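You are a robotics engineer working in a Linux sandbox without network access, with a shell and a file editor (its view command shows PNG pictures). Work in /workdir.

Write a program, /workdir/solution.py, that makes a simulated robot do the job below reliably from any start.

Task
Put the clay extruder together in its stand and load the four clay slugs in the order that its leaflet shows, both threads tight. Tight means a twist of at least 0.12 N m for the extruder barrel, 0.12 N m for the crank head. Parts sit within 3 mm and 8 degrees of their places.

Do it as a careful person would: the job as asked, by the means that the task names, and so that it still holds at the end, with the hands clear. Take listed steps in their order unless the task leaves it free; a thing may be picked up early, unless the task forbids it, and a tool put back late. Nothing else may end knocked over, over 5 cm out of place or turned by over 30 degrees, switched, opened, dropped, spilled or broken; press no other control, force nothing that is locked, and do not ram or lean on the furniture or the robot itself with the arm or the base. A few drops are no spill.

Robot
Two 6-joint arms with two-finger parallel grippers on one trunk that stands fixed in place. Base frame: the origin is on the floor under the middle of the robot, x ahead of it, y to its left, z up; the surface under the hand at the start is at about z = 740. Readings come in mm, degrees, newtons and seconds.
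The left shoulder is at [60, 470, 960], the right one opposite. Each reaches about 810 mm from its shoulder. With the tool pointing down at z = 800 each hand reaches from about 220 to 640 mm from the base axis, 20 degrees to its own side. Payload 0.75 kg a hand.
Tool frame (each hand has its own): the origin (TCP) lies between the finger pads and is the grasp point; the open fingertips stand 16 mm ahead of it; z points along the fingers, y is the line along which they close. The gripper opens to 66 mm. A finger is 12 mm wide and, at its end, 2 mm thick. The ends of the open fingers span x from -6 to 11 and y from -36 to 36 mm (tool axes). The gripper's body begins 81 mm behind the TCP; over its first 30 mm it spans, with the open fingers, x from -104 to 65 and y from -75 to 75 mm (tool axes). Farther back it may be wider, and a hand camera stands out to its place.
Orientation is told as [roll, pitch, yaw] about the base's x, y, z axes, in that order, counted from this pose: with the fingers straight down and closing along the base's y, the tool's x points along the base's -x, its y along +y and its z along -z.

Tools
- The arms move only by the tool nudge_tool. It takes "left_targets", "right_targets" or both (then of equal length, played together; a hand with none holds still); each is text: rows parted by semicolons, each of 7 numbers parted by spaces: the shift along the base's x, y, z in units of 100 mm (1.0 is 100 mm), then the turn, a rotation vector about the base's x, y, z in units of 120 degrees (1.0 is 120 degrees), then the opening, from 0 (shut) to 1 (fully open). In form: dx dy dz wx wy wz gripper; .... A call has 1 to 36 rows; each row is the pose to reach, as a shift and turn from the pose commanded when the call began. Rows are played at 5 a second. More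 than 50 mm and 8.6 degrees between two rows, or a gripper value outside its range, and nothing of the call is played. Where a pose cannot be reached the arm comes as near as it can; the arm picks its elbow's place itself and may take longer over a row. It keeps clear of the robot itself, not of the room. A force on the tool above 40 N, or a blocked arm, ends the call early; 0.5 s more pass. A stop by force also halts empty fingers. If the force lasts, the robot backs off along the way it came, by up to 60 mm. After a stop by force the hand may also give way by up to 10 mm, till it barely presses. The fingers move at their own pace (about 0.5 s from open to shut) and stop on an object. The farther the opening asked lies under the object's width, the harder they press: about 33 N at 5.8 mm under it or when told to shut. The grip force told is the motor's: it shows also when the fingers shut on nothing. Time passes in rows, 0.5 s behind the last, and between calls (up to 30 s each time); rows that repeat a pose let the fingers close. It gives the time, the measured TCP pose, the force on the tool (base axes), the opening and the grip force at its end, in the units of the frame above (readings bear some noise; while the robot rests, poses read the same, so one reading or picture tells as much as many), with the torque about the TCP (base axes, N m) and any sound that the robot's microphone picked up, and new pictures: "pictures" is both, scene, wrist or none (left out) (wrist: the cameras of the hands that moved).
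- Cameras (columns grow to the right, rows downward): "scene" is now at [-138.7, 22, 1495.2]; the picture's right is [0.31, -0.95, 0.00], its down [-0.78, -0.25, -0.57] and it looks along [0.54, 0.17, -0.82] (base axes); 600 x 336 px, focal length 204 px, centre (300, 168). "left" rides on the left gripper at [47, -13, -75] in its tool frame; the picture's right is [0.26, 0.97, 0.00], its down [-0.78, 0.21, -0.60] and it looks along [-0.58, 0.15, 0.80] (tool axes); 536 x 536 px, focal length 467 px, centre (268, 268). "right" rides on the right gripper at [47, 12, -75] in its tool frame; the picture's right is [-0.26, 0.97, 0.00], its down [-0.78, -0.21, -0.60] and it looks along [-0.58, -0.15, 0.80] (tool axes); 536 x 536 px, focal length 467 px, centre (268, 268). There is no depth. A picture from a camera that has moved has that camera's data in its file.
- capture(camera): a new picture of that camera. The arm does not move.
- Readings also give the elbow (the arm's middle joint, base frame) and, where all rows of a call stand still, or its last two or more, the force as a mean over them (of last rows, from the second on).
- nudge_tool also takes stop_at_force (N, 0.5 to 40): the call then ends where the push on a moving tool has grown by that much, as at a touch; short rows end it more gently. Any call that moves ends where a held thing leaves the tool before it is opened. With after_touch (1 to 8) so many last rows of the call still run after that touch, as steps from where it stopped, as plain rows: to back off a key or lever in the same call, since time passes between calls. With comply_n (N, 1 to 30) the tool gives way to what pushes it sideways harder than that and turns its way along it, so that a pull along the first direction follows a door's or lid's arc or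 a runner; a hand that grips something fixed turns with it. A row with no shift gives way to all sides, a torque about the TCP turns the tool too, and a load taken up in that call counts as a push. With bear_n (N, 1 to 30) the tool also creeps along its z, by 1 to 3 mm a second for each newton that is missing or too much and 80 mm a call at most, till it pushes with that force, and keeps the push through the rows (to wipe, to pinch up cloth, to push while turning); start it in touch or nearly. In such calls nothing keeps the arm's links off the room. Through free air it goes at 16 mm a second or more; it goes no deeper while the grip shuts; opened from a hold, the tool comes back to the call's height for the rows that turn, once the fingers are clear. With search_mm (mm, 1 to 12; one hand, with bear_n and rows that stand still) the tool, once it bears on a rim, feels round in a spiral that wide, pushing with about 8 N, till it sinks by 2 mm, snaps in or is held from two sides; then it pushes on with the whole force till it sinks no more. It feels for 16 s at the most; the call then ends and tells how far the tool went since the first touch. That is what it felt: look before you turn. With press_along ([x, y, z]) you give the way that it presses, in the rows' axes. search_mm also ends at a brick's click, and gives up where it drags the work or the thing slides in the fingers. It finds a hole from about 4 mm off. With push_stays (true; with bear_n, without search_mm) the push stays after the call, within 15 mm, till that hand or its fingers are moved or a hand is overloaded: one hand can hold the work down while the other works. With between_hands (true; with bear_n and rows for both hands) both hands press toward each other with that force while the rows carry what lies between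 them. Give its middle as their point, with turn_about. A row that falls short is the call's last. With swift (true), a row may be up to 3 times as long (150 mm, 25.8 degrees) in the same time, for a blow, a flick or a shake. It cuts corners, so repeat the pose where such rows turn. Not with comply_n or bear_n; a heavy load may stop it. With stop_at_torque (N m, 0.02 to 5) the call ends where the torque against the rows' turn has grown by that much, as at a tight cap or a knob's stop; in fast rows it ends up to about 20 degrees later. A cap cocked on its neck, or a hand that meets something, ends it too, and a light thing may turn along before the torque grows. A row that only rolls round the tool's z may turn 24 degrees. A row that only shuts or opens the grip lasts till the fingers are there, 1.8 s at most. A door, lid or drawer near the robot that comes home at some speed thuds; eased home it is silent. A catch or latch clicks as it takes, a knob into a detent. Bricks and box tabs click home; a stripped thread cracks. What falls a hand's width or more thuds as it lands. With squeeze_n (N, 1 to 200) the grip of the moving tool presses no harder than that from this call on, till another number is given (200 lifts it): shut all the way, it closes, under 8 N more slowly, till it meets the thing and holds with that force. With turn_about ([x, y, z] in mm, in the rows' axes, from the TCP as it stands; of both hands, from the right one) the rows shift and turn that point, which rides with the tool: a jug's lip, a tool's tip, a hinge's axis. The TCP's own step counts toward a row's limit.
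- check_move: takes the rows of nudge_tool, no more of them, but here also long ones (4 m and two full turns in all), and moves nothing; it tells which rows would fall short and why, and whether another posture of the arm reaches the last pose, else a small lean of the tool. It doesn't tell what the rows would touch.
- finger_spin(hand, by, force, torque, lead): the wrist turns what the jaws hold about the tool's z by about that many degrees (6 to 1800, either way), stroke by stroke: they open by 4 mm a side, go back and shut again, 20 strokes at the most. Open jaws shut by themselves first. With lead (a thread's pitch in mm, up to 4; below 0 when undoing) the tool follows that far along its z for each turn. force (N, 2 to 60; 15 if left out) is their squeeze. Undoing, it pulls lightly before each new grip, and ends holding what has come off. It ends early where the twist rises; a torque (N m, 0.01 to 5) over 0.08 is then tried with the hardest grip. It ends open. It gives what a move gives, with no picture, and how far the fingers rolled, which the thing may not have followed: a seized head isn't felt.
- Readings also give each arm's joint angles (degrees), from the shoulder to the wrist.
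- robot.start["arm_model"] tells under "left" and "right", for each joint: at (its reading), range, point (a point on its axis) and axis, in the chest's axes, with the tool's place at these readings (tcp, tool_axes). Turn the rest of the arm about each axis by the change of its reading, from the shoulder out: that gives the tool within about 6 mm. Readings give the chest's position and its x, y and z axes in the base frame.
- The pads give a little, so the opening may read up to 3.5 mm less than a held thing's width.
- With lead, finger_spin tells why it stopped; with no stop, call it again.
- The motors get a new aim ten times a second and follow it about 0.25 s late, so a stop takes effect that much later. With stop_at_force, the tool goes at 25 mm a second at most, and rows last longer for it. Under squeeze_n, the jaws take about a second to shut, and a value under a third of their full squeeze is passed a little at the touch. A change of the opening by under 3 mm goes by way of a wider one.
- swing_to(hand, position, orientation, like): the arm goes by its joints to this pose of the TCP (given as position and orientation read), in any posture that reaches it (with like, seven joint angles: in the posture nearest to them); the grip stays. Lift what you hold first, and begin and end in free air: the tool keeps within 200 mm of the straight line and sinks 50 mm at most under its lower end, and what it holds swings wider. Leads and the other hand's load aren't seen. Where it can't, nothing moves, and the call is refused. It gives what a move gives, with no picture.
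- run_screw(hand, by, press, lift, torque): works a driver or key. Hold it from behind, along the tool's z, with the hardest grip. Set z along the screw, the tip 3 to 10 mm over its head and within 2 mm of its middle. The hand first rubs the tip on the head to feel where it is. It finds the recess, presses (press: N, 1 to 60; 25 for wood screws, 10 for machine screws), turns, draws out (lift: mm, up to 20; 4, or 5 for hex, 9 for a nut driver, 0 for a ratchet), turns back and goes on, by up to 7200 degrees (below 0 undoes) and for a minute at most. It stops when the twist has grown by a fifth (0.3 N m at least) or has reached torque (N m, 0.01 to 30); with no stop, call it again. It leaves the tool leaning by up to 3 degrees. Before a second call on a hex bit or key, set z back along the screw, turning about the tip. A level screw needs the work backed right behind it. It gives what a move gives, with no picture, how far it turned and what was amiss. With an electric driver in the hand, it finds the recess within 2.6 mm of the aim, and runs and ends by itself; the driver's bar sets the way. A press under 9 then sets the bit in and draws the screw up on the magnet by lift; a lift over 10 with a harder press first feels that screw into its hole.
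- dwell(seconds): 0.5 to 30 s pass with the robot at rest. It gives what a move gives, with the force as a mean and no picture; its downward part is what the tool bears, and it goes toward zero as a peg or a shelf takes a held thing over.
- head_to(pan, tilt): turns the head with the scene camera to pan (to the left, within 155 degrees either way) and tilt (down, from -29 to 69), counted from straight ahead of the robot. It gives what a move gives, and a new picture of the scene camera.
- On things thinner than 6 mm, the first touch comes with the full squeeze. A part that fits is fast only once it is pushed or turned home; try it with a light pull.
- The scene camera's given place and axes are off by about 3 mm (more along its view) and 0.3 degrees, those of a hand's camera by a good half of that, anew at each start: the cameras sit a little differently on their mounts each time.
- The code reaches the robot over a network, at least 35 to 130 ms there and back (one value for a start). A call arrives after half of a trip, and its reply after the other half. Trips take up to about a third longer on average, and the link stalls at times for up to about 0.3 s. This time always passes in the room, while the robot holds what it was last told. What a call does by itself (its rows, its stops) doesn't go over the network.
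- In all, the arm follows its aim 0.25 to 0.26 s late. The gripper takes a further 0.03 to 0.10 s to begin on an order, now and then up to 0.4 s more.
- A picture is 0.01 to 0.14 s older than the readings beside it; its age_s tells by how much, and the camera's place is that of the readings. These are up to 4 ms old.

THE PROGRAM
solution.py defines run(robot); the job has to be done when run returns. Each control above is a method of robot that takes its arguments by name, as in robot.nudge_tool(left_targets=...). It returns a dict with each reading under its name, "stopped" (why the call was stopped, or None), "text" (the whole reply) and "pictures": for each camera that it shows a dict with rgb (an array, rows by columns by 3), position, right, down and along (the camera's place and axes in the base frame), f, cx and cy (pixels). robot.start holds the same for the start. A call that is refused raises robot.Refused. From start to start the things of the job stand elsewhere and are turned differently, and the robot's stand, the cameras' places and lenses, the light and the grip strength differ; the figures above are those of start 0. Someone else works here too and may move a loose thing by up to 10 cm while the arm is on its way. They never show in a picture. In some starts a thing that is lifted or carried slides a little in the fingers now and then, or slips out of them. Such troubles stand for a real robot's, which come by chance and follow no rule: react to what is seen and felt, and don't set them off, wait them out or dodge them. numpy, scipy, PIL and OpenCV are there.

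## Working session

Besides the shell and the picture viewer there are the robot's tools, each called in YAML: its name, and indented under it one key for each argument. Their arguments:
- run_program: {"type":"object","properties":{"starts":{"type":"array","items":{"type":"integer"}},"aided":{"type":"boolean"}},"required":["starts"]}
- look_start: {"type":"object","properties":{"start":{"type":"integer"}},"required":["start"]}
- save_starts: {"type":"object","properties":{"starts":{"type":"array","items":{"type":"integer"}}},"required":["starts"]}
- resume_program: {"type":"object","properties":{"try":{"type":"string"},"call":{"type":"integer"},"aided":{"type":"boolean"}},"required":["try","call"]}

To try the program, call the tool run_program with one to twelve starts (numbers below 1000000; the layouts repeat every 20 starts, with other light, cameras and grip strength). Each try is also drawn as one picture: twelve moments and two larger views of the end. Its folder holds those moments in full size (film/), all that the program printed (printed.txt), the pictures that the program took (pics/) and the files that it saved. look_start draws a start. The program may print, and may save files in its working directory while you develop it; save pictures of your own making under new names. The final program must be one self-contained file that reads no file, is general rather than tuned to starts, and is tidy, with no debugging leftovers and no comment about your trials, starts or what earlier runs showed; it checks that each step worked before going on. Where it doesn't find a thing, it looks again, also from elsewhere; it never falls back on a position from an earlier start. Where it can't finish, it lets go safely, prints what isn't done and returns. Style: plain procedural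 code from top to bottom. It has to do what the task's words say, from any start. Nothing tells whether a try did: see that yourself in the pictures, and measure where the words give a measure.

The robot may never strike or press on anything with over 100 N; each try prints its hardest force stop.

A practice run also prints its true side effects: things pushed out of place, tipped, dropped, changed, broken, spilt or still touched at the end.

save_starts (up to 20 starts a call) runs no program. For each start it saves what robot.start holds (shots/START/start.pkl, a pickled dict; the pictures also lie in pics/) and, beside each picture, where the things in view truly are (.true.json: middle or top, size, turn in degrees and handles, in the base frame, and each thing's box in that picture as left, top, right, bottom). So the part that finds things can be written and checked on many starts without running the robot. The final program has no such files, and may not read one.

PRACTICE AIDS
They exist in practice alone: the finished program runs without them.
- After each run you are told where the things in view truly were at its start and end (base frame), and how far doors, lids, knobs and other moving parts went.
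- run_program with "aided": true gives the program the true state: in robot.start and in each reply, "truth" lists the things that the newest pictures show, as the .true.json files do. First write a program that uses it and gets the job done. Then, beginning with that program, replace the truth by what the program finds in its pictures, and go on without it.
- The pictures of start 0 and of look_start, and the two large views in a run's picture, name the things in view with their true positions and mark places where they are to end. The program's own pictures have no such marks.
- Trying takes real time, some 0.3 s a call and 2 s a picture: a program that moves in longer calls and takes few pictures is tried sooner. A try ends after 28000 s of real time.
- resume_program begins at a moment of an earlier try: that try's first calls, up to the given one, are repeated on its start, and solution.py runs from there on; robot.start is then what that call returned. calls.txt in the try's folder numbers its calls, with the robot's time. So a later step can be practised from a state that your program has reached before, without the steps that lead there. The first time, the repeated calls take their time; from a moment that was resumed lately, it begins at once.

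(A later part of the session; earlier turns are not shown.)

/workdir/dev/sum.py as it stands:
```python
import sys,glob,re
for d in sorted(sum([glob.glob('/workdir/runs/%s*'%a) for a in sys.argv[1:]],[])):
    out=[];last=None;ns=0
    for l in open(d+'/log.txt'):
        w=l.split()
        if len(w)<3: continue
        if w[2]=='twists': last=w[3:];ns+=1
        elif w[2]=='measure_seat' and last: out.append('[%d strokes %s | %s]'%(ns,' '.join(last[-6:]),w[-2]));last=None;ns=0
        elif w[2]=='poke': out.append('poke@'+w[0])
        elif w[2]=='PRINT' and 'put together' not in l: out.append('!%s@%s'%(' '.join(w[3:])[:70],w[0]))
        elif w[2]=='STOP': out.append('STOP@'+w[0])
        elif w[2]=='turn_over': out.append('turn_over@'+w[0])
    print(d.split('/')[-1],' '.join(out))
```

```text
truly, at the start (base frame, mm): extruder nozzle middle [289.0, -39.0, 749.0], turned -137.0 degrees; die disc middle [474.0, -81.0, 757.0], turned -87.0 degrees; pink clay slug middle [543.0, 39.0, 747.0], turned -47.0 degrees; brass piston middle [403.0, -156.0, 748.0], turned -103.0 degrees; extruder barrel middle [298.0, 55.0, 783.0], turned -143.0 degrees; crank head middle [459.0, 239.0, 779.0], turned 157.0 degrees; label middle [393.0, 423.0, 802.0], turned -90.0 degrees; label stand middle [395.0, 423.0, 771.0], turned -90.0 degrees; extruder stand middle [425.0, 85.0, 765.0], turned -90.0 degrees; pink mailer right inner wall middle [343.0, 513.0, 741.0], turned to -0.0 degrees (shut 90.0, open 0.0); die rest middle [474.0, -81.0, 747.0], turned -87.0 degrees; oval teal stone middle [365.0, -235.0, 745.0], turned -90.0 degrees; extruder leaflet middle [712.0, 18.0, 873.0], turned -92.0 degrees; round yellow stone middle [430.0, -235.0, 745.0], turned -105.0 degrees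; pink mailer right outer wall middle [343.0, 575.0, 741.0], turned to -0.0 degrees (shut 90.0, open 0.0); pink mailer right back ear middle [421.0, 584.0, 741.0], turned to 0.0 degrees (shut 90.0, open 0.0)
truly, at the end (base frame, mm): extruder nozzle middle [425.0, 85.0, 791.0], turned -92.0 degrees; extruder barrel middle [425.0, 85.0, 833.0], turned -151.0 degrees; crank head middle [425.0, 85.0, 904.0], turned -138.0 degrees; label middle [393.0, 423.0, 802.0], turned -90.0 degrees; label stand middle [395.0, 423.0, 771.0], turned -90.0 degrees; brass necklace middle [394.0, -440.0, 753.0], turned -90.0 degrees; pink mailer right inner wall middle [343.0, 513.0, 741.0], turned to -0.0 degrees (shut 90.0, open 0.0); setting pad middle [395.0, -440.0, 745.0], turned -90.0 degrees; pink mailer right outer wall middle [343.0, 575.0, 741.0], turned to -0.0 degrees (shut 90.0, open 0.0); pink mailer right front ear middle [265.0, 584.0, 741.0], turned to -0.0 degrees (shut 90.0, open 0.0); pink mailer right back ear middle [421.0, 584.0, 741.0], turned to 0.0 degrees (shut 90.0, open 0.0); small daisy stone middle [330.0, -282.0, 745.0], turned -70.0 degrees; purple teardrop stone middle [398.0, -284.0, 745.0], turned -115.0 degrees; pink mailer right lid wing middle [503.0, 591.0, 741.0], turned to 0.0 degrees (shut 90.0, open 0.0); pink mailer middle [343.0, 685.0, 741.0], turned -90.0 degrees; pink mailer front wall middle [264.0, 685.0, 741.0], turned to 0.0 degrees (shut 90.0, open 0.0)
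truly, parts that move: pink mailer right inner wall turns from 90 (shut) to 0 (open) degrees: -0 at the start, -0 to -0 on the way, -0 at the end; pink mailer right outer wall turns from 90 (shut) to 0 (open) degrees: -0 at the start, -0 to -0 on the way, -0 at the end; pink mailer right back ear turns from 90 (shut) to 0 (open) degrees: 0 at the start, 0 to 0 on the way, 0 at the end; pink mailer right front ear turns from 90 (shut) to 0 (open) degrees: -0 at the start, -0 to -0 on the way, -0 at the end; pink mailer right lid wing turns from 90 (shut) to 0 (open) degrees: 0 at the start, 0 to 0 on the way, 0 at the end; pink mailer front wall turns from 90 (shut) to 0 (open) degrees: 0 at the start, 0 to 0 on the way, 0 at the end; pink mailer back wall turns from 90 (shut) to 0 (open) degrees: -0 at the start, -0 to -0 on the way, -0 at the end; pink mailer right wall top turns from 90 (shut) to 0 (open) degrees: -0 at the start, -0 to -0 on the way, -0 at the end
Trouble with the piston: the piston is no longer where it was
The extruder is put together and loaded, and both threads are tight.

start 365: the program ran to its end; ended at 750 s after 360 calls; force stops 0; side effects: none; picture: runs/051_start365/film.png
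truly, at the start (base frame, mm): extruder nozzle middle [531.0, 5.0, 749.0], turned 164.0 degrees; die disc middle [336.0, -91.0, 757.0], turned -115.0 degrees; purple clay slug middle [490.0, 170.0, 747.0], turned 75.0 degrees; white clay slug middle [405.0, -122.0, 747.0], turned 29.0 degrees; pink clay slug middle [320.0, 2.0, 747.0], turned -125.0 degrees; black clay slug middle [333.0, 156.0, 747.0], turned -120.0 degrees; brass piston middle [518.0, 70.0, 748.0], turned -103.0 degrees; extruder barrel middle [238.0, 74.0, 783.0], turned 2.0 degrees; crank head middle [498.0, -181.0, 779.0], turned 146.0 degrees; die rest middle [336.0, -91.0, 747.0], turned -115.0 degrees; extruder stand middle [425.0, 35.0, 765.0], turned -90.0 degrees; oval teal stone middle [365.0, -285.0, 745.0], turned -90.0 degrees; label middle [393.0, 373.0, 802.0], turned -90.0 degrees; small daisy stone middle [330.0, -332.0, 745.0], turned -70.0 degrees; round yellow stone middle [430.0, -285.0, 745.0], turned -105.0 degrees; purple teardrop stone middle [398.0, -334.0, 745.0], turned -115.0 degrees
truly, at the end (base frame, mm): extruder nozzle middle [425.0, 35.0, 791.0], turned 148.0 degrees; white clay slug middle [426.0, 36.0, 877.0], turned 73.0 degrees; black clay slug middle [333.0, 156.0, 747.0], turned -120.0 degrees; extruder barrel middle [425.0, 35.0, 833.0], turned 126.0 degrees; crank head middle [498.0, -181.0, 779.0], turned 146.0 degrees; label middle [393.0, 373.0, 802.0], turned -90.0 degrees; brass necklace middle [394.0, -490.0, 753.0], turned -90.0 degrees; pink mailer right inner wall middle [343.0, 463.0, 741.0], turned to -0.0 degrees (shut 90.0, open 0.0); pink mailer right wall top middle [343.0, 494.0, 741.0], turned to -0.0 degrees (shut 90.0, open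 0.0); label stand middle [395.0, 373.0, 771.0], turned -90.0 degrees; pink mailer right outer wall middle [343.0, 525.0, 741.0], turned to -0.0 degrees (shut 90.0, open 0.0); setting pad middle [395.0, -490.0, 745.0], turned -90.0 degrees; pink mailer right front ear middle [265.0, 534.0, 741.0], turned to -0.0 degrees (shut 90.0, open 0.0); pink mailer right back ear middle [421.0, 534.0, 741.0], turned to 0.0 degrees (shut 90.0, open 0.0); small daisy stone middle [330.0, -332.0, 745.0], turned -70.0 degrees; purple teardrop stone middle [398.0, -334.0, 745.0], turned -115.0 degrees
truly, parts that move: pink mailer right inner wall turns from 90 (shut) to 0 (open) degrees: -0 at the start, -0 to -0 on the way, -0 at the end; pink mailer right wall top turns from 90 (shut) to 0 (open) degrees: -0 at the start, -0 to -0 on the way, -0 at the end; pink mailer right outer wall turns from 90 (shut) to 0 (open) degrees: -0 at the start, -0 to -0 on the way, -0 at the end; pink mailer right front ear turns from 90 (shut) to 0 (open) degrees: -0 at the start, -0 to -0 on the way, -0 at the end; pink mailer right back ear turns from 90 (shut) to 0 (open) degrees: 0 at the start, 0 to 0 on the way, 0 at the end
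Trouble with the white slug: the white slug is stuck in the mouth
Trouble with the white slug: the white slug is no longer where it was
Trouble with the white slug: the white slug is no longer where it was
Trouble with the white slug: the white slug is no longer where it was
Trouble with the white slug: the fingers did not close on the white slug
Trouble with the white slug: the white slug is no longer where it was
Stopped, because the white slug could not be put in its place. Not done: the white slug, the pink slug, the black slug, the piston, the crank.

start 369: the program ran to its end; ended at 1142 s after 597 calls; force stops 0; side effects: none; picture: runs/051_start369/film.png
truly, at the start (base frame, mm): extruder nozzle middle [538.0, 118.0, 749.0], turned 51.0 degrees; die disc middle [540.0, -14.0, 757.0], turned -74.0 degrees; brass piston middle [336.0, 30.0, 748.0], turned 30.0 degrees; extruder barrel middle [341.0, -25.0, 783.0], turned 152.0 degrees; crank head middle [421.0, 242.0, 779.0], turned -178.0 degrees; label middle [393.0, 423.0, 802.0], turned -90.0 degrees; label stand middle [395.0, 423.0, 771.0], turned -90.0 degrees; extruder stand middle [425.0, 85.0, 765.0], turned -90.0 degrees; pink mailer right inner wall middle [343.0, 513.0, 741.0], turned to -0.0 degrees (shut 90.0, open 0.0); pink mailer right wall top middle [343.0, 544.0, 741.0], turned to -0.0 degrees (shut 90.0, open 0.0); pink mailer right back ear middle [421.0, 584.0, 741.0], turned to 0.0 degrees (shut 90.0, open 0.0); pink mailer right outer wall middle [343.0, 575.0, 741.0], turned to -0.0 degrees (shut 90.0, open 0.0); pink mailer right lid wing middle [503.0, 591.0, 741.0], turned to 0.0 degrees (shut 90.0, open 0.0); die rest middle [540.0, -14.0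, 747.0], turned -74.0 degrees; pink mailer right front ear middle [265.0, 584.0, 741.0], turned to -0.0 degrees (shut 90.0, open 0.0); small daisy stone middle [330.0, -282.0, 745.0], turned -70.0 degrees
truly, at the end (base frame, mm): extruder nozzle middle [425.0, 85.0, 791.0], turned 28.0 degrees; extruder barrel middle [425.0, 85.0, 833.0], turned 114.0 degrees; crank head middle [425.0, 85.0, 904.0], turned -137.0 degrees; label middle [393.0, 423.0, 802.0], turned -90.0 degrees; label stand middle [395.0, 423.0, 771.0], turned -90.0 degrees; brass necklace middle [394.0, -440.0, 753.0], turned -90.0 degrees; pink mailer right inner wall middle [343.0, 513.0, 741.0], turned to -0.0 degrees (shut 90.0, open 0.0); setting pad middle [395.0, -440.0, 745.0], turned -90.0 degrees; pink mailer right outer wall middle [343.0, 575.0, 741.0], turned to -0.0 degrees (shut 90.0, open 0.0); pink mailer right front ear middle [265.0, 584.0, 741.0], turned to -0.0 degrees (shut 90.0, open 0.0); pink mailer right back ear middle [421.0, 584.0, 741.0], turned to 0.0 degrees (shut 90.0, open 0.0); small daisy stone middle [330.0, -282.0, 745.0], turned -70.0 degrees; pink mailer right lid wing middle [503.0, 591.0, 741.0], turned to 0.0 degrees (shut 90.0, open 0.0); pink mailer middle [343.0, 685.0, 741.0], turned -90.0 degrees; pink mailer front wall middle [263.0, 685.0, 741.0], turned to 0.0 degrees (shut 90.0, open 0.0); pink mailer back wall middle [423.0, 685.0, 741.0], turned to -0.0 degrees (shut 90.0, open 0.0)
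truly, parts that move: pink mailer right inner wall turns from 90 (shut) to 0 (open) degrees: -0 at the start, -0 to -0 on the way, -0 at the end; pink mailer right wall top turns from 90 (shut) to 0 (open) degrees: -0 at the start, -0 to -0 on the way, -0 at the end; pink mailer right back ear turns from 90 (shut) to 0 (open) degrees: 0 at the start, 0 to 0 on the way, 0 at the end; pink mailer right outer wall turns from 90 (shut) to 0 (open) degrees: -0 at the start, -0 to -0 on the way, -0 at the end; pink mailer right lid wing turns from 90 (shut) to 0 (open) degrees: 0 at the start, 0 to 0 on the way, 0 at the end; pink mailer right front ear turns from 90 (shut) to 0 (open) degrees: -0 at the start, -0 to -0 on the way, -0 at the end; pink mailer front wall turns from 90 (shut) to 0 (open) degrees: 0 at the start, 0 to 0 on the way, 0 at the end; pink mailer back wall turns from 90 (shut) to 0 (open) degrees: -0 at the start, -0 to -0 on the way, -0 at the end
The extruder is put together and loaded, and both threads are tight.

start 370: the program ran to its end; ended at 1088 s after 579 calls; force stops 0; side effects: none; picture: runs/051_start370/film.png
truly, at the start (base frame, mm): extruder nozzle middle [531.0, 7.0, 749.0], turned 32.0 degrees; die disc middle [350.0, -107.0, 757.0], turned -104.0 degrees; purple clay slug middle [299.0, 141.0, 747.0], turned 99.0 degrees; pink clay slug middle [368.0, 300.0, 747.0], turned -1.0 degrees; black clay slug middle [332.0, 82.0, 747.0], turned 91.0 degrees; brass piston middle [360.0, -188.0, 748.0], turned 23.0 degrees; extruder barrel middle [449.0, 207.0, 783.0], turned -9.0 degrees; crank head middle [523.0, 206.0, 779.0], turned 106.0 degrees; die rest middle [350.0, -107.0, 747.0], turned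 -104.0 degrees; oval teal stone middle [365.0, -235.0, 745.0], turned -90.0 degrees; round yellow stone middle [430.0, -235.0, 745.0], turned -105.0 degrees; label middle [393.0, 423.0, 802.0], turned -90.0 degrees; extruder stand middle [425.0, 85.0, 765.0], turned -90.0 degrees; small daisy stone middle [330.0, -282.0, 745.0], turned -70.0 degrees; purple teardrop stone middle [398.0, -284.0, 745.0], turned -115.0 degrees; square pink stone middle [465.0, -282.0, 745.0], turned -80.0 degrees
truly, at the end (base frame, mm): extruder nozzle middle [425.0, 85.0, 791.0], turned 27.0 degrees; extruder barrel middle [425.0, 85.0, 833.0], turned -64.0 degrees; crank head middle [425.0, 85.0, 905.0], turned 44.0 degrees; label middle [393.0, 423.0, 802.0], turned -90.0 degrees; label stand middle [395.0, 423.0, 771.0], turned -90.0 degrees; brass necklace middle [394.0, -440.0, 753.0], turned -90.0 degrees; pink mailer right inner wall middle [343.0, 513.0, 741.0], turned to -0.0 degrees (shut 90.0, open 0.0); setting pad middle [395.0, -440.0, 745.0], turned -90.0 degrees; pink mailer right wall top middle [343.0, 544.0, 741.0], turned to -0.0 degrees (shut 90.0, open 0.0); pink mailer right outer wall middle [343.0, 575.0, 741.0], turned to -0.0 degrees (shut 90.0, open 0.0); pink mailer right front ear middle [265.0, 584.0, 741.0], turned to -0.0 degrees (shut 90.0, open 0.0); pink mailer right back ear middle [421.0, 584.0, 741.0], turned to 0.0 degrees (shut 90.0, open 0.0); small daisy stone middle [330.0, -282.0, 745.0], turned -70.0 degrees; purple teardrop stone middle [398.0, -284.0, 745.0], turned -115.0 degrees; pink mailer right lid wing middle [503.0, 591.0, 741.0], turned to 0.0 degrees (shut 90.0, open 0.0); pink mailer middle [343.0, 685.0, 741.0], turned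 -90.0 degrees
truly, parts that move: pink mailer right inner wall turns from 90 (shut) to 0 (open) degrees: -0 at the start, -0 to -0 on the way, -0 at the end; pink mailer right wall top turns from 90 (shut) to 0 (open) degrees: -0 at the start, -0 to -0 on the way, -0 at the end; pink mailer right outer wall turns from 90 (shut) to 0 (open) degrees: -0 at the start, -0 to -0 on the way, -0 at the end; pink mailer right front ear turns from 90 (shut) to 0 (open) degrees: -0 at the start, -0 to -0 on the way, -0 at the end; pink mailer right back ear turns from 90 (shut) to 0 (open) degrees: 0 at the start, 0 to 0 on the way, 0 at the end; pink mailer right lid wing turns from 90 (shut) to 0 (open) degrees: 0 at the start, 0 to 0 on the way, 0 at the end
The extruder is put together and loaded, and both threads are tight.

start 371: the program ran to its end; ended at 1213 s after 696 calls; force stops 0; side effects: none; picture: runs/051_start371/film.png
truly, at the start (base frame, mm): extruder nozzle middle [492.0, -127.0, 749.0], turned -9.0 degrees; brass piston middle [490.0, -177.0, 748.0], turned -103.0 degrees; extruder barrel middle [417.0, 118.0, 783.0], turned -132.0 degrees; crank head middle [489.0, 43.0, 779.0], turned -140.0 degrees; label middle [343.0, 273.0, 802.0], turned -90.0 degrees; label stand middle [345.0, 273.0, 771.0], turned -90.0 degrees; die rest middle [311.0, -198.0, 747.0], turned -105.0 degrees; extruder stand middle [375.0, -65.0, 765.0], turned -90.0 degrees; round yellow stone middle [380.0, -385.0, 745.0], turned -105.0 degrees; oval teal stone middle [315.0, -385.0, 745.0], turned -90.0 degrees; pink mailer right inner wall middle [293.0, 363.0, 741.0], turned to -0.0 degrees (shut 90.0, open 0.0); purple teardrop stone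 middle [348.0, -434.0, 745.0], turned -115.0 degrees; square pink stone middle [415.0, -432.0, 745.0], turned -80.0 degrees; small daisy stone middle [280.0, -432.0, 745.0], turned -70.0 degrees; extruder leaflet middle [666.0, -114.0, 873.0], turned -96.0 degrees; pink mailer right outer wall middle [293.0, 425.0, 741.0], turned to -0.0 degrees (shut 90.0, open 0.0)
truly, at the end (base frame, mm): extruder nozzle middle [375.0, -65.0, 791.0], turned -93.0 degrees; extruder barrel middle [375.0, -65.0, 833.0], turned 176.0 degrees; crank head middle [375.0, -65.0, 905.0], turned -140.0 degrees; purple teardrop stone middle [348.0, -434.0, 745.0], turned -115.0 degrees; small daisy stone middle [280.0, -432.0, 745.0], turned -70.0 degrees; pink mailer right back ear middle [371.0, 434.0, 741.0], turned to 0.0 degrees (shut 90.0, open 0.0); pink mailer right outer wall middle [293.0, 425.0, 741.0], turned to -0.0 degrees (shut 90.0, open 0.0); square pink stone middle [415.0, -432.0, 745.0], turned -80.0 degrees; pink mailer back wall middle [373.0, 535.0, 741.0], turned to -0.0 degrees (shut 90.0, open 0.0); pink mailer middle [293.0, 535.0, 741.0], turned -90.0 degrees; round yellow stone middle [380.0, -385.0, 745.0], turned -105.0 degrees; brass necklace middle [344.0, -590.0, 753.0], turned -90.0 degrees; label middle [343.0, 273.0, 802.0], turned -90.0 degrees; setting pad middle [345.0, -590.0, 745.0], turned -90.0 degrees; pink mailer right inner wall middle [293.0, 363.0, 741.0], turned to -0.0 degrees (shut 90.0, open 0.0); pink mailer right lid wing middle [453.0, 441.0, 741.0], turned to 0.0 degrees (shut 90.0, open 0.0)
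truly, parts that move: pink mailer right inner wall turns from 90 (shut) to 0 (open) degrees: -0 at the start, -0 to -0 on the way, -0 at the end; pink mailer right outer wall turns from 90 (shut) to 0 (open) degrees: -0 at the start, -0 to -0 on the way, -0 at the end; pink mailer right back ear turns from 90 (shut) to 0 (open) degrees: 0 at the start, 0 to 0 on the way, 0 at the end; pink mailer back wall turns from 90 (shut) to 0 (open) degrees: -0 at the start, -0 to -0 on the way, -0 at the end; pink mailer right front ear turns from 90 (shut) to 0 (open) degrees: -0 at the start, -0 to -0 on the way, -0 at the end; pink mailer right lid wing turns from 90 (shut) to 0 (open) degrees: 0 at the start, 0 to 0 on the way, 0 at the end; pink mailer front wall turns from 90 (shut) to 0 (open) degrees: 0 at the start, 0 to 0 on the way, 0 at the end; pink mailer lid turns from 90 (shut) to 0 (open) degrees: -0 at the start, -0 to -0 on the way, -0 at the end
Trouble with the piston: the piston is no longer where it was
The extruder is put together and loaded, and both threads are tight.

start 372: the program ran to its end; ended at 1171 s after 594 calls; force stops 0; side effects: none; picture: runs/051_start372/film.png
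truly, at the start (base frame, mm): extruder nozzle middle [445.0, -150.0, 749.0], turned 69.0 degrees; die disc middle [274.0, -54.0, 757.0], turned -81.0 degrees; purple clay slug middle [265.0, 273.0, 747.0], turned -83.0 degrees; pink clay slug middle [359.0, -28.0, 747.0], turned -175.0 degrees; black clay slug middle [296.0, 232.0, 747.0], turned 62.0 degrees; brass piston middle [455.0, -61.0, 748.0], turned -90.0 degrees; extruder barrel middle [464.0, -3.0, 783.0], turned 84.0 degrees; crank head middle [377.0, 257.0, 779.0], turned -127.0 degrees; die rest middle [274.0, -54.0, 747.0], turned -81.0 degrees; extruder stand middle [375.0, 85.0, 765.0], turned -90.0 degrees; round yellow stone middle [380.0, -235.0, 745.0], turned -105.0 degrees; oval teal stone middle [315.0, -235.0, 745.0], turned -90.0 degrees; label middle [343.0, 423.0, 802.0], turned -90.0 degrees; purple teardrop stone middle [348.0, -284.0, 745.0], turned -115.0 degrees; square pink stone middle [415.0, -282.0, 745.0], turned -80.0 degrees; small daisy stone middle [280.0, -282.0, 745.0], turned -70.0 degrees
truly, at the end (base frame, mm): extruder nozzle middle [375.0, 85.0, 791.0], turned 87.0 degrees; extruder barrel middle [375.0, 85.0, 833.0], turned 80.0 degrees; crank head middle [375.0, 85.0, 904.0], turned -142.0 degrees; label middle [343.0, 423.0, 802.0], turned -90.0 degrees; label stand middle [345.0, 423.0, 771.0], turned -90.0 degrees; brass necklace middle [344.0, -440.0, 753.0], turned -90.0 degrees; setting pad middle [345.0, -440.0, 745.0], turned -90.0 degrees; pink mailer right inner wall middle [293.0, 513.0, 741.0], turned to -0.0 degrees (shut 90.0, open 0.0); pink mailer right wall top middle [293.0, 544.0, 741.0], turned to -0.0 degrees (shut 90.0, open 0.0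); pink mailer right outer wall middle [293.0, 575.0, 741.0], turned to -0.0 degrees (shut 90.0, open 0.0); pink mailer right back ear middle [371.0, 584.0, 741.0], turned to 0.0 degrees (shut 90.0, open 0.0); pink mailer right front ear middle [215.0, 584.0, 741.0], turned to -0.0 degrees (shut 90.0, open 0.0); pink mailer right lid wing middle [453.0, 591.0, 741.0], turned to 0.0 degrees (shut 90.0, open 0.0); purple teardrop stone middle [348.0, -284.0, 745.0], turned -115.0 degrees; small daisy stone middle [280.0, -282.0, 745.0], turned -70.0 degrees; necklace leaflet middle [614.0, -440.0, 873.0], turned -90.0 degrees
truly, parts that move: pink mailer right inner wall turns from 90 (shut) to 0 (open) degrees: -0 at the start, -0 to -0 on the way, -0 at the end; pink mailer right wall top turns from 90 (shut) to 0 (open) degrees: -0 at the start, -0 to -0 on the way, -0 at the end; pink mailer right outer wall turns from 90 (shut) to 0 (open) degrees: -0 at the start, -0 to -0 on the way, -0 at the end; pink mailer right back ear turns from 90 (shut) to 0 (open) degrees: 0 at the start, 0 to 0 on the way, 0 at the end; pink mailer right front ear turns from 90 (shut) to 0 (open) degrees: -0 at the start, -0 to -0 on the way, -0 at the end; pink mailer right lid wing turns from 90 (shut) to 0 (open) degrees: 0 at the start, 0 to 0 on the way, 0 at the end; pink mailer front wall turns from 90 (shut) to 0 (open) degrees: 0 at the start, 0 to 0 on the way, 0 at the end
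The extruder is put together and loaded, and both threads are tight.

start 374: the program ran to its end; ended at 1165 s after 616 calls; force stops 0; side effects: none; picture: runs/051_start374/film.png
truly, at the start (base frame, mm): extruder nozzle middle [460.0, -272.0, 749.0], turned 77.0 degrees; die disc middle [381.0, -200.0, 757.0], turned -91.0 degrees; purple clay slug middle [410.0, 134.0, 747.0], turned -170.0 degrees; white clay slug middle [271.0, -35.0, 747.0], turned -134.0 degrees; pink clay slug middle [320.0, -34.0, 747.0], turned 164.0 degrees; black clay slug middle [450.0, 129.0, 747.0], turned 43.0 degrees; extruder barrel middle [307.0, -176.0, 783.0], turned -143.0 degrees; crank head middle [314.0, 55.0, 779.0], turned 13.0 degrees; die rest middle [381.0, -200.0, 747.0], turned -91.0 degrees; oval teal stone middle [365.0, -335.0, 745.0], turned -90.0 degrees; round yellow stone middle [430.0, -335.0, 745.0], turned -105.0 degrees; small daisy stone middle [330.0, -382.0, 745.0], turned -70.0 degrees; purple teardrop stone middle [398.0, -384.0, 745.0], turned -115.0 degrees; extruder stand middle [425.0, -15.0, 765.0], turned -90.0 degrees; square pink stone middle [465.0, -382.0, 745.0], turned -80.0 degrees; label middle [393.0, 323.0, 802.0], turned -90.0 degrees
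truly, at the end (base frame, mm): extruder nozzle middle [425.0, -15.0, 791.0], turned 88.0 degrees; extruder barrel middle [425.0, -15.0, 833.0], turned -71.0 degrees; crank head middle [425.0, -15.0, 905.0], turned -36.0 degrees; label middle [393.0, 323.0, 802.0], turned -90.0 degrees; brass necklace middle [394.0, -540.0, 753.0], turned -90.0 degrees; pink mailer right outer wall middle [343.0, 475.0, 741.0], turned to -0.0 degrees (shut 90.0, open 0.0); pink mailer right wall top middle [343.0, 444.0, 741.0], turned to -0.0 degrees (shut 90.0, open 0.0); small daisy stone middle [330.0, -382.0, 745.0], turned -70.0 degrees; pink mailer right inner wall middle [343.0, 413.0, 741.0], turned to -0.0 degrees (shut 90.0, open 0.0); setting pad middle [395.0, -540.0, 745.0], turned -90.0 degrees; pink mailer right front ear middle [265.0, 484.0, 741.0], turned to -0.0 degrees (shut 90.0, open 0.0); purple teardrop stone middle [398.0, -384.0, 745.0], turned -115.0 degrees; pink mailer right back ear middle [421.0, 484.0, 741.0], turned to 0.0 degrees (shut 90.0, open 0.0); pink mailer middle [343.0, 585.0, 741.0], turned -90.0 degrees; oval teal stone middle [365.0, -335.0, 745.0], turned -90.0 degrees; label stand middle [395.0, 323.0, 771.0], turned -90.0 degrees
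truly, parts that move: pink mailer right outer wall turns from 90 (shut) to 0 (open) degrees: -0 at the start, -0 to -0 on the way, -0 at the end; pink mailer right wall top turns from 90 (shut) to 0 (open) degrees: -0 at the start, -0 to -0 on the way, -0 at the end; pink mailer right inner wall turns from 90 (shut) to 0 (open) degrees: -0 at the start, -0 to -0 on the way, -0 at the end; pink mailer right front ear turns from 90 (shut) to 0 (open) degrees: -0 at the start, -0 to -0 on the way, -0 at the end; pink mailer right back ear turns from 90 (shut) to 0 (open) degrees: 0 at the start, 0 to 0 on the way, 0 at the end; pink mailer front wall turns from 90 (shut) to 0 (open) degrees: 0 at the start, 0 to 0 on the way, 0 at the end; pink mailer back wall turns from 90 (shut) to 0 (open) degrees: -0 at the start, -0 to -0 on the way, -0 at the end; pink mailer right lid wing turns from 90 (shut) to 0 (open) degrees: 0 at the start, 0 to 0 on the way, 0 at the end
Trouble with the nozzle: the nozzle is no longer where it was
The extruder is put together and loaded, and both threads are tight.

start 377: the program ran to its end; ended at 1179 s after 613 calls; force stops 0; side effects: none; picture: runs/051_start377/film.png
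truly, at the start (base frame, mm): extruder nozzle middle [284.0, -110.0, 749.0], turned 69.0 degrees; die disc middle [380.0, -232.0, 757.0], turned -109.0 degrees; purple clay slug middle [519.0, -51.0, 747.0], turned 174.0 degrees; white clay slug middle [478.0, 200.0, 747.0], turned -57.0 degrees; black clay slug middle [460.0, 117.0, 747.0], turned -64.0 degrees; extruder barrel middle [528.0, -93.0, 783.0], turned 1.0 degrees; crank head middle [415.0, 123.0, 779.0], turned -1.0 degrees; label middle [393.0, 323.0, 802.0], turned -90.0 degrees; label stand middle [395.0, 323.0, 771.0], turned -90.0 degrees; extruder stand middle [425.0, -15.0, 765.0], turned -90.0 degrees; die rest middle [380.0, -232.0, 747.0], turned -109.0 degrees; pink mailer right inner wall middle [343.0, 413.0, 741.0], turned to -0.0 degrees (shut 90.0, open 0.0); pink mailer right wall top middle [343.0, 444.0, 741.0], turned to -0.0 degrees (shut 90.0, open 0.0); pink mailer right back ear middle [421.0, 484.0, 741.0], turned to 0.0 degrees (shut 90.0, open 0.0); pink mailer right lid wing middle [503.0, 491.0, 741.0], turned to 0.0 degrees (shut 90.0, open 0.0); pink mailer right outer wall middle [343.0, 475.0, 741.0], turned to -0.0 degrees (shut 90.0, open 0.0)
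truly, at the end (base frame, mm): extruder nozzle middle [425.0, -15.0, 791.0], turned 27.0 degrees; brass piston middle [424.0, -15.0, 858.0], turned -38.0 degrees; extruder barrel middle [425.0, -15.0, 833.0], turned 11.0 degrees; crank head middle [425.0, -15.0, 904.0], turned 34.0 degrees; label middle [393.0, 323.0, 802.0], turned -90.0 degrees; pink mailer right outer wall middle [343.0, 475.0, 741.0], turned to -0.0 degrees (shut 90.0, open 0.0); brass necklace middle [394.0, -540.0, 753.0], turned -90.0 degrees; pink mailer right inner wall middle [343.0, 413.0, 741.0], turned to -0.0 degrees (shut 90.0, open 0.0); pink mailer right front ear middle [265.0, 484.0, 741.0], turned to -0.0 degrees (shut 90.0, open 0.0); small daisy stone middle [330.0, -382.0, 745.0], turned -70.0 degrees; setting pad middle [395.0, -540.0, 745.0], turned -90.0 degrees; pink mailer right back ear middle [421.0, 484.0, 741.0], turned to 0.0 degrees (shut 90.0, open 0.0); purple teardrop stone middle [398.0, -384.0, 745.0], turned -115.0 degrees; label stand middle [395.0, 323.0, 771.0], turned -90.0 degrees; pink mailer middle [343.0, 585.0, 741.0], turned -90.0 degrees; oval teal stone middle [365.0, -335.0, 745.0], turned -90.0 degrees
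truly, parts that move: pink mailer right inner wall turns from 90 (shut) to 0 (open) degrees: -0 at the start, -0 to -0 on the way, -0 at the end; pink mailer right wall top turns from 90 (shut) to 0 (open) degrees: -0 at the start, -0 to -0 on the way, -0 at the end; pink mailer right back ear turns from 90 (shut) to 0 (open) degrees: 0 at the start, 0 to 0 on the way, 0 at the end; pink mailer right lid wing turns from 90 (shut) to 0 (open) degrees: 0 at the start, 0 to 0 on the way, 0 at the end; pink mailer right outer wall turns from 90 (shut) to 0 (open) degrees: -0 at the start, -0 to -0 on the way, -0 at the end; pink mailer right front ear turns from 90 (shut) to 0 (open) degrees: -0 at the start, -0 to -0 on the way, -0 at the end; pink mailer front wall turns from 90 (shut) to 0 (open) degrees: 0 at the start, 0 to 0 on the way, 0 at the end; pink mailer back wall turns from 90 (shut) to 0 (open) degrees: -0 at the start, -0 to -0 on the way, -0 at the end
Trouble with the nozzle: the nozzle is no longer where it was
The extruder is put together and loaded, and both threads are tight.

start 378: the program ran to its end; ended at 1329 s after 686 calls; force stops 0; side effects: none; picture: runs/051_start378/film.png
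truly, at the start (base frame, mm): extruder nozzle middle [549.0, -182.0, 749.0], turned -124.0 degrees; die disc middle [606.0, -36.0, 757.0], turned -101.0 degrees; white clay slug middle [408.0, 191.0, 747.0], turned 56.0 degrees; black clay slug middle [499.0, 194.0, 747.0], turned -72.0 degrees; extruder barrel middle [395.0, -235.0, 783.0], turned 67.0 degrees; crank head middle [555.0, 225.0, 779.0], turned 19.0 degrees; extruder stand middle [475.0, 35.0, 765.0], turned -90.0 degrees; oval teal stone middle [415.0, -285.0, 745.0], turned -90.0 degrees; small daisy stone middle [380.0, -332.0, 745.0], turned -70.0 degrees; round yellow stone middle [480.0, -285.0, 745.0], turned -105.0 degrees; label middle [443.0, 373.0, 802.0], turned -90.0 degrees; purple teardrop stone middle [448.0, -334.0, 745.0], turned -115.0 degrees; label stand middle [445.0, 373.0, 771.0], turned -90.0 degrees; square pink stone middle [515.0, -332.0, 745.0], turned -80.0 degrees; die rest middle [606.0, -36.0, 747.0], turned -101.0 degrees; brass necklace middle [444.0, -490.0, 753.0], turned -90.0 degrees
truly, at the end (base frame, mm): extruder nozzle middle [475.0, 35.0, 791.0], turned -152.0 degrees; extruder barrel middle [475.0, 35.0, 833.0], turned 30.0 degrees; crank head middle [475.0, 35.0, 904.0], turned 43.0 degrees; label middle [443.0, 373.0, 802.0], turned -90.0 degrees; pink mailer right inner wall middle [393.0, 463.0, 741.0], turned to -0.0 degrees (shut 90.0, open 0.0); brass necklace middle [444.0, -490.0, 753.0], turned -90.0 degrees; pink mailer right front ear middle [315.0, 534.0, 741.0], turned to -0.0 degrees (shut 90.0, open 0.0); pink mailer right outer wall middle [393.0, 525.0, 741.0], turned to -0.0 degrees (shut 90.0, open 0.0); setting pad middle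 [445.0, -490.0, 745.0], turned -90.0 degrees; label stand middle [445.0, 373.0, 771.0], turned -90.0 degrees; small daisy stone middle [380.0, -332.0, 745.0], turned -70.0 degrees; pink mailer right back ear middle [471.0, 534.0, 741.0], turned to 0.0 degrees (shut 90.0, open 0.0); pink mailer front wall middle [313.0, 635.0, 741.0], turned to 0.0 degrees (shut 90.0, open 0.0); purple teardrop stone middle [448.0, -334.0, 745.0], turned -115.0 degrees; pink mailer middle [393.0, 635.0, 741.0], turned -90.0 degrees; pink mailer back wall middle [473.0, 635.0, 741.0], turned to -0.0 degrees (shut 90.0, open 0.0)
truly, parts that move: pink mailer right inner wall turns from 90 (shut) to 0 (open) degrees: -0 at the start, -0 to -0 on the way, -0 at the end; pink mailer right front ear turns from 90 (shut) to 0 (open) degrees: -0 at the start, -0 to -0 on the way, -0 at the end; pink mailer right outer wall turns from 90 (shut) to 0 (open) degrees: -0 at the start, -0 to -0 on the way, -0 at the end; pink mailer right back ear turns from 90 (shut) to 0 (open) degrees: 0 at the start, 0 to 0 on the way, 0 at the end; pink mailer front wall turns from 90 (shut) to 0 (open) degrees: 0 at the start, 0 to 0 on the way, 0 at the end; pink mailer back wall turns from 90 (shut) to 0 (open) degrees: -0 at the start, -0 to -0 on the way, -0 at the end; pink mailer right wall top turns from 90 (shut) to 0 (open) degrees: -0 at the start, -0 to -0 on the way, -0 at the end; pink mailer right lid wing turns from 90 (shut) to 0 (open) degrees: 0 at the start, 0 to 0 on the way, 0 at the end
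The extruder is put together and loaded, and both threads are tight.
```

```bash
cd /workdir; python3 dev/sum.py 051 | cut -c1-420; awk '/CHECKPOINT white/{f=1} f' runs/051_start365/log.txt | grep -v '  fit \|travel' | cut -c1-230 | head -120
```

```text
051_start360 [4 strokes 23 23 27 26 38 33 | -0.17] poke@381 [6 strokes 25 24 27 25 36 33 | 0.29]
051_start361 [4 strokes 21 18 24 20 50 45 | -0.04] [7 strokes 22 20 25 24 37 37 | 0.39]
051_start362 [4 strokes 25 23 28 29 31 29 | 0.52] [7 strokes 22 21 29 28 34 31 | 0.61]
051_start364 [4 strokes 27 28 27 27 32 31 | 0.91] poke@360 !Trouble with the piston: the piston is no longer where it was@381 [7 strokes 31 27 26 24 35 30 | -0.12]
051_start365 [4 strokes 19 18 28 21 45 44 | 1.11] !Trouble with the white slug: the white slug is stuck in the mouth@313 turn_over@319 turn_over@321 !Trouble with the white slug: the white slug is no longer where it was@321 turn_over@327 turn_over@329 !Trouble with the white slug: the white slug is no longer where it was@329 turn_over@335 turn_over@337 !Trouble with the white slug: the white slug is no longer where i
051_start369 [4 strokes 16 13 33 30 48 49 | 1.04] [7 strokes 33 23 32 29 36 36 | 0.87]
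051_start370 [4 strokes 21 20 22 20 37 33 | 0.68] [7 strokes 23 15 26 23 27 25 | 0.50]
051_start371 [4 strokes 21 20 30 30 43 38 | 0.63] !Trouble with the piston: the piston is no longer where it was@367 [6 strokes 22 19 23 25 29 28 | 0.34]
051_start372 [4 strokes 22 24 20 21 23 22 | 0.13] poke@398 [7 strokes 21 14 27 24 32 30 | 0.42]
051_start374 !Trouble with the nozzle: the nozzle is no longer where it was@39 [4 strokes 26 25 26 27 37 33 | 0.13] [7 strokes 18 14 18 17 16 13 | 0.10]
051_start377 !Trouble with the nozzle: the nozzle is no longer where it was@37 [4 strokes 24 20 25 24 36 32 | 0.86] [10 strokes 21 20 24 24 34 34 | -0.07]
051_start378 [8 strokes 20 18 23 18 38 35 | 1.01] poke@392 poke@431 [13 strokes 16 12 19 18 20 22 | -0.59]
 284  535.7 CHECKPOINT white
 286  542.0 locate   white
 286  542.0 look_at  right [ 410.  -124.   747.5] 270 0.00
 288  547.0   plan  white -> {score=7.17 room=9.67 arm=right R=R[-21.7 158.7   3.8]}
 288  547.0 pick  right white (8 3 16) R[-21.7 158.7   3.8]
 291  553.3   steer 2.5 4 6.5,3.3,-14.2/0.2 -0.4,0.1,-0.5/0.1 | lead [ 0.   0.   0.  -0.1 -0.   0. ]
 293  556.9   steer 1.1 1.3 2.2,0.8,-8.0/0.1 -0.1,-0.1,-1.5/0.2 0.9,0.5,0.6/0.2 | lead [-0.   0.1 -0.  -0.  -0.1 -0.1]
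 294  559.1   fingers 0 -> 17.6 10.4
 295  561.0 put_in  right white
 298  568.3   measure_mouth   -> (R[-0.2  0.7  0.5] [418.6  34.2 876.7])
 299  570.1   steer 2 3 -1.3,-5.5,-0.6/3.9 1.4,0.2,1.4/0.3 | lead [-0.1  0.  -0.1  0.1  0.  -0. ]
 300  570.9   fingertip_room right -> 4.99
 304  577.2   steer 0.6 1.5 1.8,0.7,-6.2/2.3 0.4,-0.6,-1.1/0.3 0.0,-0.3,4.3/0.2 0.0,0.9,4.3/0.3 -0.3,0.4,1.4/0.3 | lead [-0.  -0.  -0.3  0.   0.4  0.2]
 304  577.2   line_up  right white -> (R[ 0.2  0.8 54.6] [418.6  34.2 876.7])
 304  577.2   fingertip_room right -> 4.99
 306  580.9   down 0:-0.2,-0.7,2.8 0:-0.3,-0.8,0.2
 306  580.9   lower  right white R[ 0.2  0.8 54.6] [418.6  34.2 876.7] -> True
 308  583.8   fingers 66.0 -> 65.7 0.0
 309  585.9   rise 32 [-0.4 -1.4 33.1]
 309  585.9 check_inside  right white
 311  592.9   measure_mouth   -> (R[-0.2  0.6  0.4] [418.2  34.4 874.8])
 311  592.9   rings 0.11 110000000000000000000000000000000000000000
 311  592.9   rings 0.11 110000000000000000000000000000000000000000
 311  592.9 look_at  right [419.3  35.1 880.8] 200
 313  599.9   perched  right white -> (R[-33.5  76.3  40.2] [414.1  28.6 877.2])
 313  599.9 check_inside TROUBLE the white slug is stuck in the mouth
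 313  599.9 PRINT Trouble with the white slug: the white slug is stuck in the mouth
 313  599.9 recover 
 315  607.3 locate   white
 315  607.3 look_at  left [556.   44.  747.5] 270 0.00
 317  613.3 look_at  left [419.3  35.1 880.8] 200
 319  617.9   perched  left white -> (R[ 4.5 99.  -1.2] [411.7  37.6 879.1])
 319  617.9 turn_over  white
 319  617.9 pick  left white (7.50 3 12) R[  5.  124.   -0.2]
 321  626.0 pick TROUBLE the white slug is no longer where it was
 321  626.0 turn_over TROUBLE the white slug is no longer where it was
 321  626.0 PRINT Trouble with the white slug: the white slug is no longer where it was
 321  626.0 recover 
 323  633.0 locate   white
 323  633.0 look_at  left [556.   44.  747.5] 270 0.00
 325  639.0 look_at  left [419.3  35.1 880.8] 200
 327  643.6   perched  left white -> (R[ 7.7 98.3  3.4] [411.4  37.5 880. ])
 327  643.6 turn_over  white
 327  643.6 pick  left white (7.50 3 12) R[  0.  123.6  -4.4]
 329  651.9 pick TROUBLE the white slug is no longer where it was
 329  651.9 turn_over TROUBLE the white slug is no longer where it was
 329  651.9 PRINT Trouble with the white slug: the white slug is no longer where it was
 329  651.9 recover 
 331  658.9 locate   white
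 331  658.9 look_at  left [556.   44.  747.5] 270 0.00
 333  664.9 look_at  left [419.3  35.1 880.8] 200
 335  669.7   perched  left white -> (R[ 0.6 97.2 -1.4] [411.2  37.8 880.1])
 335  669.7 turn_over  white
 335  669.7 pick  left white (7.50 3 12) R[  1.1 127.2  -1.3]
 337  677.9 pick TROUBLE the white slug is no longer where it was
 337  677.9 turn_over TROUBLE the white slug is no longer where it was
 337  677.9 PRINT Trouble with the white slug: the white slug is no longer where it was
 337  677.9 recover 
 339  684.9 locate   white
 339  684.9 look_at  left [556.   44.  747.5] 270 0.00
 341  690.9 look_at  left [419.3  35.1 880.8] 200
 343  695.9   perched  left white -> (R[-1.8 89.4 -2. ] [413.1  36.7 876.3])
 343  695.9 turn_over  white
 343  695.9 pick  left white (7.50 3 12) R[157.3   1.6  82.8]
 346  707.4   steer 2.5 4 19.4,-1.9,-1.6/7.0 -0.9,-1.2,1.0/0.4 | lead [-0.   0.  -0.   0.1  0.   0. ]
 347  709.1   steer 1.1 1.3 5.6,-0.8,-3.8/0.4 -0.6,0.5,1.0/0.3 | lead [ 0.  -0.   0.1  0.2 -0.1 -0. ]
 348  711.1   fingers 0 -> 24.1 9.9
 348  711.1 pick TROUBLE the fingers did not close on the white slug
 348  711.1 turn_over TROUBLE the fingers did not close on the white slug
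 348  711.1 PRINT Trouble with the white slug: the fingers did not close on the white slug
 348  711.1 recover 
 350  713.9   fingers 66.0 -> 65.9 0.1
 351  716.8   rise 70 [ 1.5  2.2 68.9]
 353  725.6 locate   white
 353  725.6 look_at  left [404.  376.  747.5] 270 0.00
 355  729.4 look_at  left [419.3  35.1 880.8] 200
 357  735.8   perched  left white -> (R[ 3.2 97.4 -3.2] [412.6  37.2 878.4])
 357  735.8 turn_over  white
 357  735.8 pick  left white (7.50 3 12) R[  4.3 127.4  -2.5]
 359  743.7 pick TROUBLE the white slug is no longer where it was
 359  743.7 turn_over TROUBLE the white slug is no longer where it was
 359  743.7 PRINT Trouble with the white slug: the white slug is no longer where it was
 359  743.7 recover 
 359  743.7 PRINT Stopped, because the white slug could not be put in its place. Not done: the white slug, the pink slug, the black slug, the piston, the crank.
 359  743.7 recover 
```

```bash
cd /workdir && ls runs/051_start365/ov | awk -F_ '$1>=295 && $1<=322' | tr '\n' ' '; ls runs/051_start365/pics | awk -F_ '$1>=295 && $1<=322' | tr '\n' ' '; cat dev/pics.py dev/zoom2.py; awk '$1>=295 && $1<=321' runs/051_start365/log.txt | grep '  fit ' | cut -c1-170
```

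```text
0296_060_measure_load.png 0298_061_measure_load.png 0298_062_measure_mouth.png 0300_063_measure_load.png 0311_064_measure_mouth.png 0313_065_fallen.png 0313_066_fallen.png 0313_067_fallen.png 0313_068_fallen.png 0317_069_fit_part.png 0317_070_fit_part.png 0317_071_fit_part.png 0317_072_fit_part.png 0317_073_fit_part.png 0317_074_fit_part.png 0317_075_fit_part.png 0317_076_fit_part.png 0319_077_fallen.png 0319_078_fallen.png 0319_079_fallen.png 0319_080_fallen.png 0321_081_fallen.png 298_left.json 298_left.png 300_scene.json 300_scene.png 302_left.json 302_left.png 304_left.json 304_left.png 309_left.json 309_left.png 311_left.json 311_left.png 315_left.json 315_left.png # pics.py cols size RUN:call,call : raw pictures of calls
import sys,glob,cv2,pickle,numpy as np
cols=int(sys.argv[1]);S=int(sys.argv[2]);T=[]
for a in sys.argv[3:]:
  r,ns=a.split(':')
  for n in ns.split(','):
    fs=sorted(glob.glob('runs/%s*/views/%04d_*.pkl'%(r,int(n))))
    if not fs: print('no',n);continue
    v=pickle.load(open(fs[0],'rb'));im=v['rgb'][::-1,::-1,::-1];im=(255*(im/255.)**.75).astype(np.uint8)
    for c in cv2.findContours(np.ascontiguousarray(v['covered'][::-1,::-1]).astype(np.uint8),cv2.RETR_LIST,cv2.CHAIN_APPROX_SIMPLE)[0]: cv2.polylines(im,[c],True,(0,0,255),1)
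    o=cv2.resize(im,(S,S),interpolation=cv2.INTER_AREA if S<536 else cv2.INTER_CUBIC);cv2.putText(o,r[4:]+' '+n,(3,14),0,.45,(0,255,255));T.append(o)
while len(T)%cols:T.append(T[0]*0)
cv2.imwrite('view/tmp.png',np.vstack([np.hstack(T[k:k+cols]) for k in range(0,len(T),cols)]))
# zoom2 cols z half size run:call ... : crops round the stand's axis from saved fit views
import sys,glob,pickle,cv2,numpy as np
for f in sorted(glob.glob('dev/src/*.py'))[:3]: exec(open(f).read())
cols=int(sys.argv[1]);half=float(sys.argv[2]);S=int(sys.argv[3]);T=[]
for a in sys.argv[4:]:
  r,ns=a.split(':')
  for n in ns.split(','):
    f=sorted(glob.glob('runs/%s*/views/%04d_*.pkl'%(r,int(n))))[-1];v=pickle.load(open(f,'rb'))
    P=v['fit']['p'];c=project(v,P);h=half*v['f']/np.linalg.norm(P-v['p']);s=-S/(2*h)
    im=(255*(v['rgb'][...,::-1]/255.)**.6).astype(np.uint8)
    o=cv2.warpAffine(im,np.array([[s,0,S/2-c[0]*s],[0,s,S/2-c[1]*s]]),(S,S),flags=cv2.INTER_CUBIC);cv2.putText(o,r[4:]+' '+n,(3,14),0,.45,(0,255,255));T.append(o)
while len(T)%cols:T.append(T[0]*0)
cv2.imwrite('view/tmp.png',np.vstack([np.hstack(T[k:k+cols]) for k in range(0,len(T),cols)]))
 296  561.8   fit measure_load share 0.86 n 87 p [ 1.9 -0.5 16. ] r [  22.2 -164.    -3.3] sd [0.2 0.1 0.4 0.6 0.5 0.7] from [ 2.  -0.  15.9]
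 298  568.3   fit measure_load share 1.00 n 87 p [ 2.7 -0.4 14.7] r [  21.6 -160.1   -4. ] sd [0.2 0.1 0.3 0.5 0.5 0.7] from [ 1.9 -0.5 16. ]
 298  568.3   fit measure_mouth share 0.84 n 323 p [418.7  34.3 877.2] r [-0.2  0.7  0.5] sd [0.1 0.1 0.2 0.1 0.1 0.2] from [419.3  35.1 875.8]
 300  570.9   fit measure_load share 1.00 n 87 p [ 2.8 -0.3 14.6] r [  21.9 -162.6   -3.7] sd [0.2 0.1 0.3 0.5 0.5 0.7] from [ 2.7 -0.4 14.7]
 311  592.9   fit measure_mouth share 0.90 n 697 p [418.2  34.8 874.1] r [-0.2  0.6  0.4] sd [0.  0.1 0.2 0.  0.  0.1] from [419.3  35.1 875.8]
 313  599.9   fit fallen white lean 81 hd 48 share 0.92 n 53 p [414.1  28.6 877.2] r [-33.5  76.3  40.2] sd [0.9 0.9 1.6 5.2 7.  2.4] from [419.3  35.1 880.8]
 313  599.9   fit fallen white lean 83 hd 47 share 0.89 n 52 p [414.7  29.5 875.9] r [-33.2  78.5  39.8] sd [0.9 0.9 1.6 5.6 7.1 2.5] from [424.8  44.7 880.8]
 313  599.9   fit fallen white lean 99 hd -32 share 0.76 n 52 p [410.9  36.3 883.3] r [ 25.8  96.8 -24.8] sd [1.  0.9 1.7 8.3 4.9 2.3] from [408.3  35.1 880.8]
 313  599.9   fit fallen white lean 33 hd -151 share 0.64 n 74 p [420.7  33.1 876.5] r [  42.9    9.6 -142.3] sd [1.1 1.  1.9 3.2 2.6 5.9] from [424.8  25.6 880.8]
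 317  613.3   fit fit_part share 0.41 n 39 p [577.8 116.4 740.3] r [-0. -0.  0.] sd [1.5 0.4 2.3 0.5 0.5 0. ] from [578. 114. 740.]
 317  613.3   fit fit_part share 0.38 n 60 p [569.  143.  739.9] r [-0.  0. -0.] sd [1.5 0.5 2.2 0.5 0.5 0. ] from [580. 146. 740.]
 317  613.3   fit fit_part share 0.43 n 46 p [572.7 -90.2 739.1] r [-0.   0.1  0. ] sd [1.4 2.  2.2 0.5 0.5 0. ] from [574. -92. 740.]
 317  613.3   fit fit_part share 0.38 n 48 p [582.5 -16.3 739.4] r [-0. -0.  0.] sd [1.5 1.2 2.3 0.5 0.5 0. ] from [576.  -8. 740.]
 317  613.3   fit fit_part share 0.38 n 60 p [569.  143.  739.9] r [-0.  0. -0.] sd [1.5 0.5 2.2 0.5 0.5 0. ] from [580. 146. 740.]
 317  613.3   fit fit_part share 0.52 n 32 p [592.2 112.5 739.9] r [-0.  0. -0.] sd [1.6 0.5 2.3 0.5 0.5 0. ] from [578. 112. 740.]
 317  613.3   fit fit_part share 0.48 n 52 p [593.1  97.7 739.6] r [-0.  0. -0.] sd [1.6 0.3 2.1 0.5 0.5 0. ] from [578.  94. 740.]
 317  613.3   fit fit_part share 0.37 n 50 p [566.1  -3.4 739.7] r [ 0. -0.  0.] sd [1.5 1.1 2.3 0.5 0.5 0. ] from [576. -10. 740.]
 317  613.3   fit fallen white lean 99 hd -178 share 0.39 n 45 p [590.7 146.  750.7] r [ 134.7    1.1 -115.7] sd [1.8 0.9 2.8 9.7 1.7 3.2] from [580. 146. 749.]
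 317  613.3   fit fallen white lean 92 hd 145 share 0.48 n 36 p [585.1 111.2 749.1] r [-109.2   32.9  105.3] sd [1.7 0.4 2.7 8.6 5.3 4.1] from [578. 112. 749.]
 317  613.3   fit fallen white lean 88 hd 179 share 0.42 n 50 p [587.3  92.  749.1] r [-125.2    2.5  128.9] sd [1.6 0.4 2.6 9.6 2.1 3.4] from [578.  94. 749.]
 317  613.3   fit fallen white lean 88 hd 178 share 0.40 n 45 p [584.7 -14.1 749.2] r [-123.8    3.3  129.3] sd [1.6 1.4 2.6 9.8 2.5 3.7] from [576. -10. 749.]
 319  617.9   fit fallen white lean 99 hd -3 share 0.82 n 54 p [411.   38.  880.4] r [ 1.4 99.4 -3.5] sd [0.8 0.6 1.7 8.4 3.9 2.8] from [419.3  35.1 880.8]
 319  617.9   fit fallen white lean 99 hd -3 share 0.82 n 54 p [411.   38.1 880.6] r [ 2.4 99.1 -2.6] sd [0.8 0.6 1.6 8.7 3.9 2.7] from [424.8  44.7 880.8]
 319  617.9   fit fallen white lean 86 hd -176 share 0.63 n 68 p [423.6  39.2 882.8] r [-122.    -8.5  132. ] sd [0.8 0.6 1.7 8.2 1.6 1.9] from [408.3  35.1 880.8]
 319  617.9   fit fallen white lean 99 hd -3 share 0.84 n 53 p [411.7  37.6 879.1] r [ 4.5 99.  -1.2] sd [0.8 0.6 1.6 8.3 3.9 2.9] from [424.8  25.6 880.8]
 321  626.0   fit fallen white lean 76 hd 177 share 0.41 n 121 p [425.8  35.9 878.9] r [-108.3   -0.6  138.1] sd [0.7 0.1 0.3 5.1 2.3 1.6] from [419.1  37.2 877.9]
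```

```bash
cd /workdir && python3 dev/zoom2.py 4 32 380 051_start365:298,311,313,319,321,343,345,357 && cp view/tmp.png view/w365.png
```

```text
(no output)
```

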